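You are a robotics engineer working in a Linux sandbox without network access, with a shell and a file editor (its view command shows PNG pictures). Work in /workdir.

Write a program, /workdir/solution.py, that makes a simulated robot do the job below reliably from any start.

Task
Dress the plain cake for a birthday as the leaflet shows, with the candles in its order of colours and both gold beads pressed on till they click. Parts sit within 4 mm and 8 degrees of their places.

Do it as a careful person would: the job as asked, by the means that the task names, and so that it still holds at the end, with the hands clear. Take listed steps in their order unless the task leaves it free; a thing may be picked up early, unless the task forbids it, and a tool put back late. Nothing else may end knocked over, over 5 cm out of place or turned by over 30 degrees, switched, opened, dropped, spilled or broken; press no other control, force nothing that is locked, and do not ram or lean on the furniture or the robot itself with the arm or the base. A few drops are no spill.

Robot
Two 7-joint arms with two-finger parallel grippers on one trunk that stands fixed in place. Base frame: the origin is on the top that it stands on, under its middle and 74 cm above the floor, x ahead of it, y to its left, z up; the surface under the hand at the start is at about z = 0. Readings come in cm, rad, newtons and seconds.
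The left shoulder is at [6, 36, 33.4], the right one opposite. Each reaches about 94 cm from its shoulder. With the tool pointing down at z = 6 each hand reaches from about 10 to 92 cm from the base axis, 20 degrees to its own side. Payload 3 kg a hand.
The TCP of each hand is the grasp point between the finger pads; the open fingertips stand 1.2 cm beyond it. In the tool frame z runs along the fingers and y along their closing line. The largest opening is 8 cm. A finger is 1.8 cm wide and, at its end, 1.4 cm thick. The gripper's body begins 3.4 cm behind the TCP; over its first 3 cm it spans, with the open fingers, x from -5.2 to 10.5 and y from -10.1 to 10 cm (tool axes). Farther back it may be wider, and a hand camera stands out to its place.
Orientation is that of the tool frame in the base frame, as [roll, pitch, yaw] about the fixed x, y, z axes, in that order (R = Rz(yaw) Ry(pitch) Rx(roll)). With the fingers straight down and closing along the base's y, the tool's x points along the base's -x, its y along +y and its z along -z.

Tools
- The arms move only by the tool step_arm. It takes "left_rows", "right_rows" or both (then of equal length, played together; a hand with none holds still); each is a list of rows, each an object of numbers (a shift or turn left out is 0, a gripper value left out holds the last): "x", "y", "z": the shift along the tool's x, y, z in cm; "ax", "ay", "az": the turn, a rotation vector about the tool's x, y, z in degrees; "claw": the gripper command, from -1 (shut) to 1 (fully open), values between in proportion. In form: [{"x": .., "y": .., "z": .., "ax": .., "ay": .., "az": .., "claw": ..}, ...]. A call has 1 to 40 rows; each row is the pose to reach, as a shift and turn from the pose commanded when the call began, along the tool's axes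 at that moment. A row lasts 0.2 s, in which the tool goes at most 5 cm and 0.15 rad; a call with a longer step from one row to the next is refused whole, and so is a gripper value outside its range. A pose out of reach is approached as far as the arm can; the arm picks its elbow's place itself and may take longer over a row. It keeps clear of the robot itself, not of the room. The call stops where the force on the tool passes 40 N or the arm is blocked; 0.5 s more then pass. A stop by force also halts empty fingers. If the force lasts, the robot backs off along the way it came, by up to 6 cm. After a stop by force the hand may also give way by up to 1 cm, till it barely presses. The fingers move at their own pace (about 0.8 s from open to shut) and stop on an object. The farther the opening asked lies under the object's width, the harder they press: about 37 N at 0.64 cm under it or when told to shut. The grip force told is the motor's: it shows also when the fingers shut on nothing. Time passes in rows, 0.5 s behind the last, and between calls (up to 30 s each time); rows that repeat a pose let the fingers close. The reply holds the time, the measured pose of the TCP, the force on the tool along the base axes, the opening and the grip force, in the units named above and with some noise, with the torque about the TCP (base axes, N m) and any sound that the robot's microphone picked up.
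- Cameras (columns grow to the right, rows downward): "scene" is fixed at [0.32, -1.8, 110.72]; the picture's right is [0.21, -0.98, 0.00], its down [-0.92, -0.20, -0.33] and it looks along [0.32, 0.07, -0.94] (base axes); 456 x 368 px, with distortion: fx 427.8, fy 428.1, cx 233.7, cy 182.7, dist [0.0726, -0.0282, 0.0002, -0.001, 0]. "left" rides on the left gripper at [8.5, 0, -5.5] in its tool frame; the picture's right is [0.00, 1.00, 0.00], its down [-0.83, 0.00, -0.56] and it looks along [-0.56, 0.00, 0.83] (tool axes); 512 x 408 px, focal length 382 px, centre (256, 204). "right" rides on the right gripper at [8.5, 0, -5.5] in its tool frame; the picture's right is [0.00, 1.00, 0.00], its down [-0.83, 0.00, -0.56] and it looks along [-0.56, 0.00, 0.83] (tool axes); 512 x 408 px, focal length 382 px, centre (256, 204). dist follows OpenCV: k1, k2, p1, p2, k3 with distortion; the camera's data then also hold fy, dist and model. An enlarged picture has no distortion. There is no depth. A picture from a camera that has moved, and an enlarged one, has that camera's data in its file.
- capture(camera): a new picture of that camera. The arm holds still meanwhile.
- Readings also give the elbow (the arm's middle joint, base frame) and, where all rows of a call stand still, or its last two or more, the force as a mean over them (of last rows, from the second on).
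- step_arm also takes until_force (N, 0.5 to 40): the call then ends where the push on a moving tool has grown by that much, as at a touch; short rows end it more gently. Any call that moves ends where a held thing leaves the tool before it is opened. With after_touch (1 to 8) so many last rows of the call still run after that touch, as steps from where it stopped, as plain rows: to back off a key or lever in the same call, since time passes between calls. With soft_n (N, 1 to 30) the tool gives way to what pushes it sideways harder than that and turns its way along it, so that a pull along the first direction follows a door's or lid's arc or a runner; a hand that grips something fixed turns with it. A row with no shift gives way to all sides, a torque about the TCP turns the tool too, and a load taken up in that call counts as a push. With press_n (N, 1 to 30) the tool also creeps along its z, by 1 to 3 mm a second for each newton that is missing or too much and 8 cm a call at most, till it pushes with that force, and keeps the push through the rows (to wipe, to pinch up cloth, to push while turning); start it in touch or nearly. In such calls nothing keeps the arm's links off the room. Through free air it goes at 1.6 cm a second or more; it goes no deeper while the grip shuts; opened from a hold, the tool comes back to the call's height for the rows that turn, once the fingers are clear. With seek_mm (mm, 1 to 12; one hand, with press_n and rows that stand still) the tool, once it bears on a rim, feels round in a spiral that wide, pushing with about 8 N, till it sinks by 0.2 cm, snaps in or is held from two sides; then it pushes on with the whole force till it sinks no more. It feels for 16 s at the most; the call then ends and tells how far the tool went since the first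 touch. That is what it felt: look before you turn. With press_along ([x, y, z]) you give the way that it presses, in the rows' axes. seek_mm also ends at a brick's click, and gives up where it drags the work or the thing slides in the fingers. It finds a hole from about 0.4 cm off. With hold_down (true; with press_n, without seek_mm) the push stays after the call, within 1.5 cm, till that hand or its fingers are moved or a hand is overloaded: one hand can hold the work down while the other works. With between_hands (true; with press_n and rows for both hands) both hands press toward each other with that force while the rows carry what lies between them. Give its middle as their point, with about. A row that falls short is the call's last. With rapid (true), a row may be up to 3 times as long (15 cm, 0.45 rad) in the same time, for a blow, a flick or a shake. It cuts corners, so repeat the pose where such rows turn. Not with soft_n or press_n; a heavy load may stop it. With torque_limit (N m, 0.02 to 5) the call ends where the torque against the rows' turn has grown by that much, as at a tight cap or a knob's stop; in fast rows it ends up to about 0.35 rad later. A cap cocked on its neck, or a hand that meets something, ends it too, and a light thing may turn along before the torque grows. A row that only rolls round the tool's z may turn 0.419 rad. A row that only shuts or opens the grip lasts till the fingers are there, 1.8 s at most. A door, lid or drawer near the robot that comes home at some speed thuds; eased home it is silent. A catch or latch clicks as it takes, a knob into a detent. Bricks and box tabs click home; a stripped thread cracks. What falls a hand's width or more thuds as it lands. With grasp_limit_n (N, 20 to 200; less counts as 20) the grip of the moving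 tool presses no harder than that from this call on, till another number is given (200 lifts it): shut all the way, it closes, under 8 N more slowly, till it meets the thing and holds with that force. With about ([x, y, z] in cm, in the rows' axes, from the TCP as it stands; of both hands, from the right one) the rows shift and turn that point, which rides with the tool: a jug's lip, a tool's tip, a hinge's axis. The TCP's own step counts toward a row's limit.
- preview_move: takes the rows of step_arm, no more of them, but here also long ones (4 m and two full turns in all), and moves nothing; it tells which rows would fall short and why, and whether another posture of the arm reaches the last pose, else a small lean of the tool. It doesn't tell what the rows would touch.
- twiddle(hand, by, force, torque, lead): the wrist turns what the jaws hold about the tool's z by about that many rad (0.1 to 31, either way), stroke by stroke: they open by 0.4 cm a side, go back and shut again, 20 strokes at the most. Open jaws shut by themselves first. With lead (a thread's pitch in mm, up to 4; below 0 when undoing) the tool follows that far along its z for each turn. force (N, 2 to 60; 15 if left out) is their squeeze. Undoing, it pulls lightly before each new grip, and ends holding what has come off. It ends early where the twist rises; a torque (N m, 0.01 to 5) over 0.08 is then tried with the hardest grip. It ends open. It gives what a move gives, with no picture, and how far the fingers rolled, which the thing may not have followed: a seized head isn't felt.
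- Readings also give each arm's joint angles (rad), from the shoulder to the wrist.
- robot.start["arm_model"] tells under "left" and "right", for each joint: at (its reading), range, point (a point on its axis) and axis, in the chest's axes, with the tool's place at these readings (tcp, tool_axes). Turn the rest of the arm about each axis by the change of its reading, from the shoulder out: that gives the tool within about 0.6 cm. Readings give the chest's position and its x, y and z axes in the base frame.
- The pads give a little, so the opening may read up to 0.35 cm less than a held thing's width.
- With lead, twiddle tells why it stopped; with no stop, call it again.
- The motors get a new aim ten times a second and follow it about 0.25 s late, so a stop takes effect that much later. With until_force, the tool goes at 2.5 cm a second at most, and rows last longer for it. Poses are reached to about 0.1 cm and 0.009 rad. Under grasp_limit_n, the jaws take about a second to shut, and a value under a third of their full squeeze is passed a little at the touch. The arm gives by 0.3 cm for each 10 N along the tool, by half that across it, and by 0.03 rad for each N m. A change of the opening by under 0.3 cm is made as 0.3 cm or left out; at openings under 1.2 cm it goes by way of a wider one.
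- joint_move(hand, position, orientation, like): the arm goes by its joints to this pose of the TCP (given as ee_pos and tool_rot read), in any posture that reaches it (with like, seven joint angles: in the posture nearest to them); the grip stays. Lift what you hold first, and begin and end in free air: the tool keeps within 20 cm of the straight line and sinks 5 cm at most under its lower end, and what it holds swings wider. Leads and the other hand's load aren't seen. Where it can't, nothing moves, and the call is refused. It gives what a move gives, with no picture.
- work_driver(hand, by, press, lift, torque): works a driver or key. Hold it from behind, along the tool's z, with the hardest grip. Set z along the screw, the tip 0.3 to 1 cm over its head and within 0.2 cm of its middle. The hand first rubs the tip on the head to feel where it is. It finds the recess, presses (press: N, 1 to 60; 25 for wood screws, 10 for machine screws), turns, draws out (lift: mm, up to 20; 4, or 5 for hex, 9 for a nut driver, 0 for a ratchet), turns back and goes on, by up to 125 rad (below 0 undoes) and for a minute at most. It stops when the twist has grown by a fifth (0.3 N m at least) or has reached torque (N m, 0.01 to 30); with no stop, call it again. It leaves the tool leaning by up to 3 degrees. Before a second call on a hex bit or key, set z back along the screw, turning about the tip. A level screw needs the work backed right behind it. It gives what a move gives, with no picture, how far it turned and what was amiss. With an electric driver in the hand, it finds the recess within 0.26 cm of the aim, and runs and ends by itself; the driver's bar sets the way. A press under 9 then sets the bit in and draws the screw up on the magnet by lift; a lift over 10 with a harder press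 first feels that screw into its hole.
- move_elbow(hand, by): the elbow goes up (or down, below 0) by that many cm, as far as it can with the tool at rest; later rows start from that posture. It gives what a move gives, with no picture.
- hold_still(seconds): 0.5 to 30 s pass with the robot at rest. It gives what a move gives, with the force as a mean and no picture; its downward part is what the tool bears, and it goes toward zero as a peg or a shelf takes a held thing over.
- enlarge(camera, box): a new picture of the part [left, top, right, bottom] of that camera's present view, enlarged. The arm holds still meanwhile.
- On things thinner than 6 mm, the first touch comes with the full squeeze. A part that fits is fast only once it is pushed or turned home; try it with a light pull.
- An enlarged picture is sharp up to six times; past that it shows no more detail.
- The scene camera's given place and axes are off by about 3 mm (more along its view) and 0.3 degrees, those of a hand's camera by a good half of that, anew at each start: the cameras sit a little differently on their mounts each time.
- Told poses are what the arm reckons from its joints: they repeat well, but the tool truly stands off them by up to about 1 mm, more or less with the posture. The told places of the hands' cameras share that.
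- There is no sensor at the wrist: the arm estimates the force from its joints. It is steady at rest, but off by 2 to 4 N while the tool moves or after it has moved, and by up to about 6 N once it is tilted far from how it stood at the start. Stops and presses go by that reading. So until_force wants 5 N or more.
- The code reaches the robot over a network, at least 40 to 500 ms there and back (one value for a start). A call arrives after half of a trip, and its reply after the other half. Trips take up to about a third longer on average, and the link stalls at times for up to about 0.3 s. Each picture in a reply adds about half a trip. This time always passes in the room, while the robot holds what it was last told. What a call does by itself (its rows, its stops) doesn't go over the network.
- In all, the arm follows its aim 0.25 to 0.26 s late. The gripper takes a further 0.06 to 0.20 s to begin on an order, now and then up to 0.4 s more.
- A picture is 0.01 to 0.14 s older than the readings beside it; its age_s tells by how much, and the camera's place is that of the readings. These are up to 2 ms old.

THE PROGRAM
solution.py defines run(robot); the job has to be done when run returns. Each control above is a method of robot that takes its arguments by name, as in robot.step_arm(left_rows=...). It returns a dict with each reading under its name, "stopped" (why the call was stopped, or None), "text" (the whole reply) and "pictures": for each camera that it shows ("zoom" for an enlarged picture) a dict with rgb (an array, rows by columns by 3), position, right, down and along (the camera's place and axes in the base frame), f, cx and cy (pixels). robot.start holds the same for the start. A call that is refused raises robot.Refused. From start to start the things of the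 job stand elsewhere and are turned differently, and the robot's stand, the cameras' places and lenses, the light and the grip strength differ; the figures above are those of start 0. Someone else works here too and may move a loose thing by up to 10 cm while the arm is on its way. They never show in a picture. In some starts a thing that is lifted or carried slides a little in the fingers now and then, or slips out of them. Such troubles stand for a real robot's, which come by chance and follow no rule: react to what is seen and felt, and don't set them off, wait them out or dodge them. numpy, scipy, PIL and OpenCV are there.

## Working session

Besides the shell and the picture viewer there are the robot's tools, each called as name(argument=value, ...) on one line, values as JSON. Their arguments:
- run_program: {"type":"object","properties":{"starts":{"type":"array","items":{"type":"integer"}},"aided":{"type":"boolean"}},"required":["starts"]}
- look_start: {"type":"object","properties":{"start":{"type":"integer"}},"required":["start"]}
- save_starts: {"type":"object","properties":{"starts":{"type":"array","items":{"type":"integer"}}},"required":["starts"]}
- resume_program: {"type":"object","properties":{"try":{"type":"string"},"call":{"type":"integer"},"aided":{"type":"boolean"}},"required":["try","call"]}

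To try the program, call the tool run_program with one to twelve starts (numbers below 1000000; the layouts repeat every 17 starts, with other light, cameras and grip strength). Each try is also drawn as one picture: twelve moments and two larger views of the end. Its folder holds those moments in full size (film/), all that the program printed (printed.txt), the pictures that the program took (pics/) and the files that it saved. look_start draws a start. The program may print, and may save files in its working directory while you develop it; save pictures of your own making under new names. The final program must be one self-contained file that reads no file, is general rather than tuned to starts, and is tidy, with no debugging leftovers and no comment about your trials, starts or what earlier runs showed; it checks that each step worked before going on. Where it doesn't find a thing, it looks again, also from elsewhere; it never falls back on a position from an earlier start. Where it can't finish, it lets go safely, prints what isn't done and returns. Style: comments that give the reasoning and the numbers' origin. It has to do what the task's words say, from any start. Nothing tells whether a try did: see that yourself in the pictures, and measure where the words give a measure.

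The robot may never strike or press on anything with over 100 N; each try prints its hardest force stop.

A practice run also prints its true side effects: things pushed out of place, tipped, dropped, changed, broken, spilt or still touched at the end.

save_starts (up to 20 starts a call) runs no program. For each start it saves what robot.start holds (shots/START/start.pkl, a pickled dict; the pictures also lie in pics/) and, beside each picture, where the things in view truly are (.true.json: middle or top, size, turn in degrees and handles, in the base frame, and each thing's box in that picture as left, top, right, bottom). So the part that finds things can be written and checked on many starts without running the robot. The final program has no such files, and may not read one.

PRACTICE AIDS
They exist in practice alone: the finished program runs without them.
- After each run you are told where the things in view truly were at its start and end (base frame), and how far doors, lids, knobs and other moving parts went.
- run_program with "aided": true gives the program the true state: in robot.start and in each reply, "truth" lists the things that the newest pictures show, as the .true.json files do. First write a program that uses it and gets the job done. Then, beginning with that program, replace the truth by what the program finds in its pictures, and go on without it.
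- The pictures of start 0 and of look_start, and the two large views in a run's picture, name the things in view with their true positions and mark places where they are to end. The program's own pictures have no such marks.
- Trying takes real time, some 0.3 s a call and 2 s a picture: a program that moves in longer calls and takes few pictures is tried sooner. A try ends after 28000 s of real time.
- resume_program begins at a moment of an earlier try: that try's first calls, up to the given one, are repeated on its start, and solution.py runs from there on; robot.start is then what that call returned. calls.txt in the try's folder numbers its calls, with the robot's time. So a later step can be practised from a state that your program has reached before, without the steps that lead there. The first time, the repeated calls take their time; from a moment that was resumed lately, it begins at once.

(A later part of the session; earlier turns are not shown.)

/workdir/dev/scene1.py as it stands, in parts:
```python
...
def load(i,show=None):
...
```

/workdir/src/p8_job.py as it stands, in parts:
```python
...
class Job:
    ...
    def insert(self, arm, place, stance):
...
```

run_program(starts=[4,9,10,11,14,15,16,7,2], aided=true)

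```text
start 4: the program ran to its end; ended at 2512 s after 1640 calls; force stops 0; side effects: none; picture: runs/036_start4/film.png
truly, at the start (base frame, cm): iced plain cake middle [22.0, -2.1, 3.8], turned -97.0 degrees; candle holder middle [28.2, 31.7, 1.9], turned 41.0 degrees; red candle middle [33.5, 22.1, 4.4], turned -90.0 degrees; candle holder middle [34.5, 42.2, 1.9], turned -125.0 degrees; yellow candle middle [33.5, 35.3, 4.4], turned -90.0 degrees; candle holder middle [28.7, 28.9, 1.9], turned -80.0 degrees; green candle middle [33.5, 17.7, 4.4], turned -90.0 degrees; blue candle middle [33.5, 26.5, 4.4], turned -90.0 degrees; purple candle middle [33.5, 30.9, 4.4], turned -90.0 degrees; banner pole middle [36.7, -28.8, 8.4], turned -88.0 degrees; banner pole middle [37.0, -38.8, 8.4], turned -88.0 degrees; birthday banner middle [22.9, -38.5, 2.3], turned -143.0 degrees; pole bead middle [27.2, -22.7, 1.7], turned -152.0 degrees; birthday cake leaflet middle [55.2, 6.5, 13.3], turned -87.0 degrees; candle board middle [29.5, 26.5, 1.6], turned -90.0 degrees; checked tea towel middle [30.7, 52.4, 2.2], its own corners [[22.4, 59.6, 0.5], [22.4, 46.3, 0.5], [38.0, 45.6, 4.0], [35.0, 59.6, 0.6]], 21% lying open
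truly, at the end (base frame, cm): iced plain cake middle [21.9, -2.2, 3.8], turned -97.0 degrees; candle holder middle [21.0, 3.9, 7.3], turned 126.0 degrees; red candle middle [21.0, 3.9, 11.4], turned 110.0 degrees; candle holder middle [16.6, -5.4, 7.3], turned -35.0 degrees; yellow candle middle [17.4, 2.0, 11.4], turned -2.0 degrees; candle holder middle [19.6, -8.0, 7.3], turned 87.0 degrees; green candle middle [15.7, -1.5, 11.4], turned -49.0 degrees; candle holder middle [15.7, -1.5, 7.3], turned -176.0 degrees; blue candle middle [16.6, -5.4, 11.4], turned -55.0 degrees; candle holder middle [17.4, 2.0, 7.3], turned 24.0 degrees; purple candle middle [19.6, -8.0, 11.4], turned 86.0 degrees; banner pole middle [26.2, 3.4, 12.7], turned -65.0 degrees; banner pole middle [24.8, -8.6, 12.7], turned -47.0 degrees; birthday banner middle [25.5, -2.6, 17.5], turned 84.0 degrees; pole bead middle [26.2, 3.4, 20.2], turned 149.0 degrees; checked tea towel middle [30.7, 52.4, 2.2], its own corners [[22.4, 59.6, 0.5], [22.4, 46.3, 0.5], [38.0, 45.6, 4.0], [35.0, 59.6, 0.6]], 21% lying open
bead on the left pole: the bead has moved
bead on the left pole: there is no way to take the bead
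bead on the left pole: the bead is no longer where it was
bead on the right pole: the left hand fell short
bead on the right pole: the left hand fell short
bead on the right pole: the left hand fell short
bead on the right pole: the left hand fell short
bead on the right pole: the left hand fell short
holder 4: there is no way to take the holder
holder 4: there is no way to take the holder
holder 1: the left arm has no free way
holder 5: the holder is no longer where it was
holder 5: it cannot be found
bead on the right pole: the left hand fell short
bead on the right pole: the left hand fell short
bead on the right pole: the left hand fell short
bead on the right pole: the left hand fell short
bead on the right pole: the left hand fell short
bead on the right pole: the left hand fell short
bead on the right pole: the left hand fell short
bead on the right pole: the left hand fell short
bead on the right pole: the left hand fell short
bead on the right pole: the left hand fell short
Not done: bead on the right pole

start 9: the program ran to its end; ended at 1300 s after 711 calls; force stops 0; side effects: none; picture: runs/036_start9/film.png
truly, at the start (base frame, cm): iced plain cake middle [26.1, 4.0, 3.8], turned 91.0 degrees; candle holder middle [30.1, 47.4, 1.9], turned -173.0 degrees; red candle middle [33.5, 27.1, 4.4], turned -90.0 degrees; candle holder middle [28.6, 30.6, 2.7], turned -41.0 degrees; yellow candle middle [33.5, 40.3, 4.4], turned -90.0 degrees; candle holder middle [29.7, 41.7, 2.7], turned 133.0 degrees; green candle middle [33.5, 22.7, 4.4], turned -90.0 degrees; candle holder middle [26.1, 19.0, 1.4], turned -160.0 degrees; blue candle middle [33.5, 31.5, 4.4], turned -90.0 degrees; candle holder middle [43.9, 19.0, 1.9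], turned -169.0 degrees; purple candle middle [33.5, 35.9, 4.4], turned -90.0 degrees; banner pole middle [40.1, -22.2, 8.4], turned -95.0 degrees; banner pole middle [39.3, -32.2, 8.4], turned -95.0 degrees; birthday banner middle [32.9, -36.6, 2.3], turned 80.0 degrees; pole bead middle [19.9, -12.5, 0.8], turned 108.0 degrees; pole bead middle [21.3, -24.7, 1.7], turned 60.0 degrees
truly, at the end (base frame, cm): iced plain cake middle [26.3, 4.1, 3.8], turned 91.0 degrees; candle holder middle [28.1, -1.9, 7.3], turned -138.0 degrees; red candle middle [28.1, -1.9, 11.4], turned -92.0 degrees; candle holder middle [31.3, 0.4, 7.3], turned -59.0 degrees; yellow candle middle [31.4, 0.3, 11.4], turned 160.0 degrees; candle holder middle [31.3, 7.8, 7.3], turned 154.0 degrees; green candle middle [32.5, 4.2, 11.4], turned -48.0 degrees; candle holder middle [28.0, 10.1, 7.3], turned -114.0 degrees; blue candle middle [31.3, 7.8, 11.4], turned -42.0 degrees; candle holder middle [32.5, 4.2, 7.3], turned 85.0 degrees; purple candle middle [28.0, 10.1, 11.4], turned -141.0 degrees; banner pole middle [22.8, -1.9, 12.7], turned -18.0 degrees; banner pole middle [22.6, 10.0, 12.7], turned -42.0 degrees; birthday banner middle [22.6, 4.1, 17.5], turned -89.0 degrees; pole bead middle [22.8, -1.9, 20.2], turned 105.0 degrees; pole bead middle [22.6, 10.1, 20.2], turned 52.0 degrees
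bead on the right pole: the bead has moved
bead on the right pole: the bead is no longer where it was
holder 3: there is no way to take the holder
The cake is dressed.

start 10: the program ran to its end; ended at 1149 s after 724 calls; force stops 0; side effects: none; picture: runs/036_start10/film.png
truly, at the start (base frame, cm): iced plain cake middle [32.2, -2.7, 3.8], turned -87.0 degrees; candle holder middle [40.3, 31.4, 2.7], turned -103.0 degrees; red candle middle [33.5, 22.1, 4.4], turned -90.0 degrees; candle holder middle [27.7, 28.0, 1.9], turned -33.0 degrees; yellow candle middle [33.5, 35.3, 4.4], turned -90.0 degrees; candle holder middle [29.1, 32.6, 2.7], turned 9.0 degrees; green candle middle [33.5, 17.7, 4.4], turned -90.0 degrees; candle holder middle [30.3, 24.7, 2.7], turned 176.0 degrees; blue candle middle [33.5, 26.5, 4.4], turned -90.0 degrees; candle holder middle [20.8, 20.5, 2.7], turned -124.0 degrees; purple candle middle [33.5, 30.9, 4.4], turned -90.0 degrees; banner pole middle [38.1, -28.6, 8.4], turned -98.0 degrees; banner pole middle [36.8, -38.5, 8.4], turned -98.0 degrees; birthday banner middle [19.6, -42.5, 2.3], turned 44.0 degrees; pole bead middle [11.1, -16.9, 0.9], turned 48.0 degrees; pole bead middle [30.1, -41.0, 1.7], turned 180.0 degrees
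truly, at the end (base frame, cm): iced plain cake middle [32.0, -2.8, 3.8], turned -87.0 degrees; candle holder middle [30.0, 3.0, 7.3], turned 74.0 degrees; red candle middle [30.0, 3.0, 11.4], turned 112.0 degrees; candle holder middle [30.6, -8.8, 7.3], turned -139.0 degrees; yellow candle middle [26.8, 0.6, 11.4], turned 84.0 degrees; candle holder middle [27.3, -6.8, 7.3], turned 175.0 degrees; green candle middle [25.9, -3.1, 11.4], turned -166.0 degrees; candle holder middle [26.8, 0.6, 7.3], turned 137.0 degrees; blue candle middle [27.3, -6.8, 11.4], turned 178.0 degrees; candle holder middle [25.9, -3.1, 7.3], turned -124.0 degrees; purple candle middle [30.6, -8.8, 11.4], turned 165.0 degrees; banner pole middle [35.2, 3.4, 12.7], turned -117.0 degrees; banner pole middle [36.0, -8.6, 12.7], turned -46.0 degrees; birthday banner middle [35.6, -2.6, 17.5], turned 94.0 degrees; pole bead middle [35.2, 3.4, 20.2], turned 177.0 degrees; pole bead middle [36.0, -8.6, 20.2], turned 113.0 degrees
right pole: it did not go in
banner: there is no way to take the banner
banner: the banner is no longer where it was
holder 4: there is no way to take the holder
The cake is dressed.

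start 11: the program ran to its end; ended at 1115 s after 706 calls; force stops 0; side effects: none; picture: runs/036_start11/film.png
truly, at the start (base frame, cm): iced plain cake middle [30.5, 3.5, 3.8], turned -90.0 degrees; candle holder middle [28.4, 41.8, 1.9], turned 73.0 degrees; red candle middle [33.5, 27.1, 4.4], turned -90.0 degrees; candle holder middle [38.8, 30.7, 2.7], turned -96.0 degrees; yellow candle middle [33.5, 40.3, 4.4], turned -90.0 degrees; candle holder middle [39.1, 45.0, 1.9], turned 2.0 degrees; green candle middle [33.5, 22.7, 4.4], turned -90.0 degrees; candle holder middle [21.6, 19.5, 2.7], turned 25.0 degrees; blue candle middle [33.5, 31.5, 4.4], turned -90.0 degrees; candle holder middle [29.2, 28.8, 2.7], turned 25.0 degrees; purple candle middle [33.5, 35.9, 4.4], turned -90.0 degrees; banner pole middle [36.5, -19.5, 8.4], turned -90.0 degrees; banner pole middle [36.5, -29.5, 8.4], turned -90.0 degrees; birthday banner middle [27.9, -16.1, 2.3], turned -120.0 degrees; birthday cake leaflet middle [54.8, -4.7, 13.3], turned -91.0 degrees; candle board middle [29.5, 31.5, 1.6], turned -90.0 degrees
truly, at the end (base frame, cm): iced plain cake middle [30.3, 3.4, 3.8], turned -90.0 degrees; candle holder middle [28.7, 9.4, 7.3], turned -81.0 degrees; red candle middle [28.7, 9.4, 11.4], turned 148.0 degrees; candle holder middle [25.4, -0.3, 7.3], turned 148.0 degrees; yellow candle middle [25.4, 7.2, 11.4], turned 84.0 degrees; candle holder middle [28.6, -2.6, 7.3], turned -110.0 degrees; green candle middle [24.1, 3.4, 11.4], turned 172.0 degrees; candle holder middle [24.1, 3.4, 7.3], turned 119.0 degrees; blue candle middle [25.4, -0.3, 11.4], turned 135.0 degrees; candle holder middle [25.4, 7.2, 7.3], turned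 -170.0 degrees; purple candle middle [28.6, -2.6, 11.4], turned 152.0 degrees; banner pole middle [33.9, 9.4, 12.7], turned -125.0 degrees; banner pole middle [34.0, -2.6, 12.7], turned -148.0 degrees; birthday banner middle [34.0, 3.4, 17.5], turned -90.0 degrees; pole bead middle [33.9, 9.4, 20.2], turned 10.0 degrees; pole bead middle [34.0, -2.6, 20.2], turned 35.0 degrees
blue candle: the right hand needs a new plan
The cake is dressed.

start 14: the program ran to its end; ended at 1023 s after 643 calls; force stops 0; side effects: none; picture: runs/036_start14/film.png
truly, at the start (base frame, cm): iced plain cake middle [27.3, -0.6, 3.8], turned -84.0 degrees; candle holder middle [42.3, 37.2, 2.7], turned -178.0 degrees; red candle middle [38.5, 22.1, 4.4], turned -90.0 degrees; candle holder middle [26.7, 41.3, 1.9], turned 53.0 degrees; yellow candle middle [38.5, 35.3, 4.4], turned -90.0 degrees; candle holder middle [45.1, 28.8, 2.7], turned -102.0 degrees; green candle middle [38.5, 17.7, 4.4], turned -90.0 degrees; candle holder middle [24.5, 15.0, 2.7], turned -83.0 degrees; blue candle middle [38.5, 26.5, 4.4], turned -90.0 degrees; candle holder middle [23.5, 34.4, 2.7], turned -58.0 degrees; purple candle middle [38.5, 30.9, 4.4], turned -90.0 degrees; banner pole middle [42.5, -24.5, 8.4], turned -92.0 degrees; banner pole middle [42.2, -34.5, 8.4], turned -92.0 degrees; birthday banner middle [36.9, -40.6, 2.3], turned 88.0 degrees; pole bead middle [25.2, -29.5, 1.7], turned 29.0 degrees; birthday cake leaflet middle [59.6, -8.2, 13.3], turned -91.0 degrees
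truly, at the end (base frame, cm): iced plain cake middle [27.2, -0.4, 3.8], turned -84.0 degrees; candle holder middle [24.9, 5.3, 7.3], turned 55.0 degrees; red candle middle [24.9, 5.3, 11.4], turned -168.0 degrees; candle holder middle [26.2, -6.6, 7.3], turned 178.0 degrees; yellow candle middle [21.9, 2.7, 11.4], turned 118.0 degrees; candle holder middle [22.7, -4.7, 7.3], turned 112.0 degrees; green candle middle [21.0, -1.2, 11.4], turned -35.0 degrees; candle holder middle [21.0, -1.2, 7.3], turned -139.0 degrees; blue candle middle [22.7, -4.7, 11.4], turned 118.0 degrees; candle holder middle [21.9, 2.7, 7.3], turned 102.0 degrees; purple candle middle [26.2, -6.6, 11.4], turned 59.0 degrees; banner pole middle [30.1, 6.0, 12.7], turned -103.0 degrees; banner pole middle [31.4, -6.1, 12.7], turned -74.0 degrees; birthday banner middle [30.7, 0.0, 17.5], turned 96.0 degrees; pole bead middle [30.1, 6.0, 20.2], turned -17.0 degrees; pole bead middle [31.4, -6.1, 20.2], turned 41.0 degrees
right pole: the right hand needs a new plan
right pole: there is no way on with this grip
right pole: there is no way on with this grip
right pole: there is no way on with this grip
right pole: there is no way on with this grip
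right pole: there is no way on with this grip
holder 1: the holder has moved
holder 5: the holder is no longer where it was
The cake is dressed.

start 15: the program ran to its end; ended at 1161 s after 706 calls; force stops 0; side effects: none; picture: runs/036_start15/film.png
truly, at the start (base frame, cm): iced plain cake middle [35.5, 8.5, 3.8], turned -90.0 degrees; candle holder middle [43.1, 42.9, 2.7], turned 60.0 degrees; red candle middle [38.5, 32.1, 4.4], turned -90.0 degrees; candle holder middle [33.1, 53.8, 1.1], turned 93.0 degrees; yellow candle middle [38.5, 45.3, 4.4], turned -90.0 degrees; candle holder middle [33.2, 41.9, 1.9], turned -91.0 degrees; green candle middle [38.5, 27.7, 4.4], turned -90.0 degrees; candle holder middle [26.8, 23.5, 1.9], turned 168.0 degrees; blue candle middle [38.5, 36.5, 4.4], turned -90.0 degrees; candle holder middle [43.5, 28.6, 2.7], turned -2.0 degrees; purple candle middle [38.5, 40.9, 4.4], turned -90.0 degrees; banner pole middle [41.5, -14.5, 8.4], turned -90.0 degrees; banner pole middle [41.5, -24.5, 8.4], turned -90.0 degrees; birthday banner middle [31.9, -14.3, 2.3], turned 98.0 degrees; pole bead middle [17.3, -7.4, 0.8], turned 94.0 degrees; pole bead middle [31.4, -29.6, 1.7], turned 29.0 degrees
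truly, at the end (base frame, cm): iced plain cake middle [35.3, 8.5, 3.8], turned -90.0 degrees; candle holder middle [33.6, 14.4, 7.3], turned 172.0 degrees; red candle middle [33.6, 14.4, 11.4], turned 116.0 degrees; candle holder middle [33.6, 2.5, 7.3], turned -9.0 degrees; yellow candle middle [30.3, 12.2, 11.4], turned -118.0 degrees; candle holder middle [30.4, 4.8, 7.3], turned 117.0 degrees; green candle middle [29.1, 8.5, 11.4], turned -43.0 degrees; candle holder middle [29.1, 8.5, 7.3], turned -96.0 degrees; blue candle middle [30.4, 4.8, 11.4], turned -39.0 degrees; candle holder middle [30.3, 12.2, 7.3], turned -7.0 degrees; purple candle middle [33.6, 2.5, 11.4], turned 55.0 degrees; banner pole middle [39.0, 14.4, 12.7], turned -61.0 degrees; banner pole middle [39.0, 2.5, 12.7], turned -101.0 degrees; birthday banner middle [38.9, 8.5, 17.5], turned -90.0 degrees; pole bead middle [39.0, 14.4, 20.2], turned -25.0 degrees; pole bead middle [39.0, 2.5, 20.2], turned 50.0 degrees
bead on the right pole: the bead has moved
bead on the right pole: the bead is no longer where it was
holder 5: there is no way to take the holder
The cake is dressed.

start 16: the program ran to its end; ended at 1140 s after 658 calls; force stops 0; side effects: none; picture: runs/036_start16/film.png
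truly, at the start (base frame, cm): iced plain cake middle [36.0, 7.8, 3.8], turned -95.0 degrees; candle holder middle [33.0, 43.3, 2.7], turned -95.0 degrees; red candle middle [38.5, 32.1, 4.4], turned -90.0 degrees; candle holder middle [34.4, 51.4, 1.9], turned -71.0 degrees; yellow candle middle [38.5, 45.3, 4.4], turned -90.0 degrees; candle holder middle [42.9, 37.0, 2.7], turned -138.0 degrees; green candle middle [38.5, 27.7, 4.4], turned -90.0 degrees; candle holder middle [46.1, 23.7, 1.9], turned -54.0 degrees; blue candle middle [38.5, 36.5, 4.4], turned -90.0 degrees; candle holder middle [42.0, 33.3, 1.9], turned 60.0 degrees; purple candle middle [38.5, 40.9, 4.4], turned -90.0 degrees; banner pole middle [41.9, -20.0, 8.4], turned -97.0 degrees; banner pole middle [40.8, -29.9, 8.4], turned -97.0 degrees; birthday banner middle [27.6, -25.0, 2.3], turned 156.0 degrees; pole bead middle [21.2, -11.3, 0.9], turned -161.0 degrees; pole bead middle [23.0, -30.3, 1.7], turned -39.0 degrees
truly, at the end (base frame, cm): iced plain cake middle [35.8, 7.8, 3.8], turned -95.0 degrees; candle holder middle [34.6, 13.9, 7.3], turned 89.0 degrees; red candle middle [34.6, 13.9, 11.4], turned 118.0 degrees; candle holder middle [33.6, 2.0, 7.3], turned 82.0 degrees; yellow candle middle [31.2, 11.9, 11.4], turned -119.0 degrees; candle holder middle [30.6, 4.5, 7.3], turned 91.0 degrees; green candle middle [29.6, 8.3, 11.4], turned -54.0 degrees; candle holder middle [29.6, 8.3, 7.3], turned -71.0 degrees; blue candle middle [30.6, 4.5, 11.4], turned -2.0 degrees; candle holder middle [31.2, 11.9, 7.3], turned 42.0 degrees; purple candle middle [33.6, 2.0, 11.4], turned 59.0 degrees; banner pole middle [40.0, 13.5, 12.7], turned -144.0 degrees; banner pole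 middle [38.9, 1.5, 12.7], turned -122.0 degrees; birthday banner middle [39.5, 7.5, 17.5], turned -95.0 degrees; pole bead middle [40.0, 13.5, 20.2], turned -99.0 degrees; pole bead middle [38.9, 1.5, 20.2], turned -103.0 degrees
solution.py:1952: UserWarning: Gimbal lock detected. Setting third angle to zero since it is not possible to uniquely determine all angles.
  arm.swing(stop)
The cake is dressed.

start 7: the program ran to its end; ended at 1162 s after 697 calls; force stops 0; side effects: none; picture: runs/036_start7/film.png
truly, at the start (base frame, cm): iced plain cake middle [36.9, 7.7, 3.8], turned -92.0 degrees; candle holder middle [34.8, 50.0, 1.1], turned 52.0 degrees; red candle middle [38.5, 32.1, 4.4], turned -90.0 degrees; candle holder middle [42.9, 51.9, 1.9], turned 150.0 degrees; yellow candle middle [38.5, 45.3, 4.4], turned -90.0 degrees; candle holder middle [32.8, 39.5, 2.7], turned -64.0 degrees; green candle middle [38.5, 27.7, 4.4], turned -90.0 degrees; candle holder middle [33.6, 27.1, 2.7], turned 38.0 degrees; blue candle middle [38.5, 36.5, 4.4], turned -90.0 degrees; candle holder middle [42.6, 32.0, 1.9], turned 110.0 degrees; purple candle middle [38.5, 40.9, 4.4], turned -90.0 degrees; banner pole middle [41.3, -15.0, 8.4], turned -93.0 degrees; banner pole middle [40.8, -24.9, 8.4], turned -93.0 degrees; birthday banner middle [48.2, -17.4, 1.1], turned -74.0 degrees; pole bead middle [17.0, -14.7, 0.9], turned 83.0 degrees; pole bead middle [22.9, -31.2, 1.7], turned 100.0 degrees
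truly, at the end (base frame, cm): iced plain cake middle [36.7, 7.7, 3.8], turned -92.0 degrees; candle holder middle [35.2, 13.7, 7.3], turned -67.0 degrees; red candle middle [35.2, 13.8, 11.4], turned 60.0 degrees; candle holder middle [34.8, 1.8, 7.3], turned -133.0 degrees; yellow candle middle [31.8, 11.6, 11.4], turned -117.0 degrees; candle holder middle [31.6, 4.1, 7.3], turned 98.0 degrees; green candle middle [30.5, 7.9, 11.4], turned -55.0 degrees; candle holder middle [30.5, 7.9, 7.3], turned 159.0 degrees; blue candle middle [31.6, 4.1, 11.4], turned -52.0 degrees; candle holder middle [31.9, 11.6, 7.3], turned 58.0 degrees; purple candle middle [34.8, 1.8, 11.4], turned 61.0 degrees; banner pole middle [40.6, 13.6, 12.7], turned -56.0 degrees; banner pole middle [40.1, 1.5, 12.7], turned -92.0 degrees; birthday banner middle [40.3, 7.5, 17.5], turned -92.0 degrees; pole bead middle [40.5, 13.6, 20.2], turned 153.0 degrees; pole bead middle [40.1, 1.5, 20.2], turned 67.0 degrees
purple candle: it is not seen to sit right
The cake is dressed.

start 2: the program ran to its end; ended at 1164 s after 688 calls; force stops 0; side effects: none; picture: runs/036_start2/film.png
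truly, at the start (base frame, cm): iced plain cake middle [35.4, -1.5, 3.8], turned -91.0 degrees; candle holder middle [32.7, 40.5, 1.9], turned 51.0 degrees; red candle middle [38.5, 22.1, 4.4], turned -90.0 degrees; candle holder middle [31.7, 28.8, 2.7], turned -70.0 degrees; yellow candle middle [38.5, 35.3, 4.4], turned -90.0 degrees; candle holder middle [42.2, 38.1, 2.7], turned 128.0 degrees; green candle middle [38.5, 17.7, 4.4], turned -90.0 degrees; candle holder middle [21.6, 13.9, 1.9], turned -46.0 degrees; blue candle middle [38.5, 26.5, 4.4], turned -90.0 degrees; candle holder middle [22.6, 24.7, 2.7], turned -34.0 degrees; purple candle middle [38.5, 30.9, 4.4], turned -90.0 degrees; banner pole middle [41.6, -23.8, 8.4], turned -88.0 degrees; banner pole middle [41.9, -33.8, 8.4], turned -88.0 degrees; birthday banner middle [25.1, -39.1, 2.3], turned 30.0 degrees; pole bead middle [16.7, -14.7, 0.9], turned 47.0 degrees; pole bead middle [36.2, -43.6, 0.9], turned 45.0 degrees
truly, at the end (base frame, cm): iced plain cake middle [35.2, -1.6, 3.8], turned -91.0 degrees; candle holder middle [33.4, -7.5, 7.3], turned -49.0 degrees; red candle middle [33.5, 4.4, 11.4], turned 113.0 degrees; candle holder middle [30.2, -5.3, 7.3], turned 155.0 degrees; yellow candle middle [30.3, 2.2, 11.4], turned -6.0 degrees; candle holder middle [33.5, 4.4, 7.3], turned -63.0 degrees; green candle middle [29.0, -1.5, 11.4], turned -49.0 degrees; candle holder middle [29.0, -1.5, 7.3], turned 161.0 degrees; blue candle middle [30.1, -5.3, 11.4], turned -47.0 degrees; candle holder middle [30.3, 2.3, 7.3], turned 122.0 degrees; purple candle middle [33.4, -7.5, 11.4], turned 50.0 degrees; banner pole middle [38.9, 4.4, 12.7], turned -114.0 degrees; banner pole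 middle [38.8, -7.6, 12.7], turned -111.0 degrees; birthday banner middle [38.9, -1.6, 17.5], turned -91.0 degrees; pole bead middle [38.9, 4.4, 20.2], turned 96.0 degrees; pole bead middle [38.8, -7.6, 20.2], turned -155.0 degrees
holder 4: the holder has moved
holder 4: the holder is no longer where it was
holder 4: there is no way to take the holder
holder 4: it is not seen to sit right
The cake is dressed.
```

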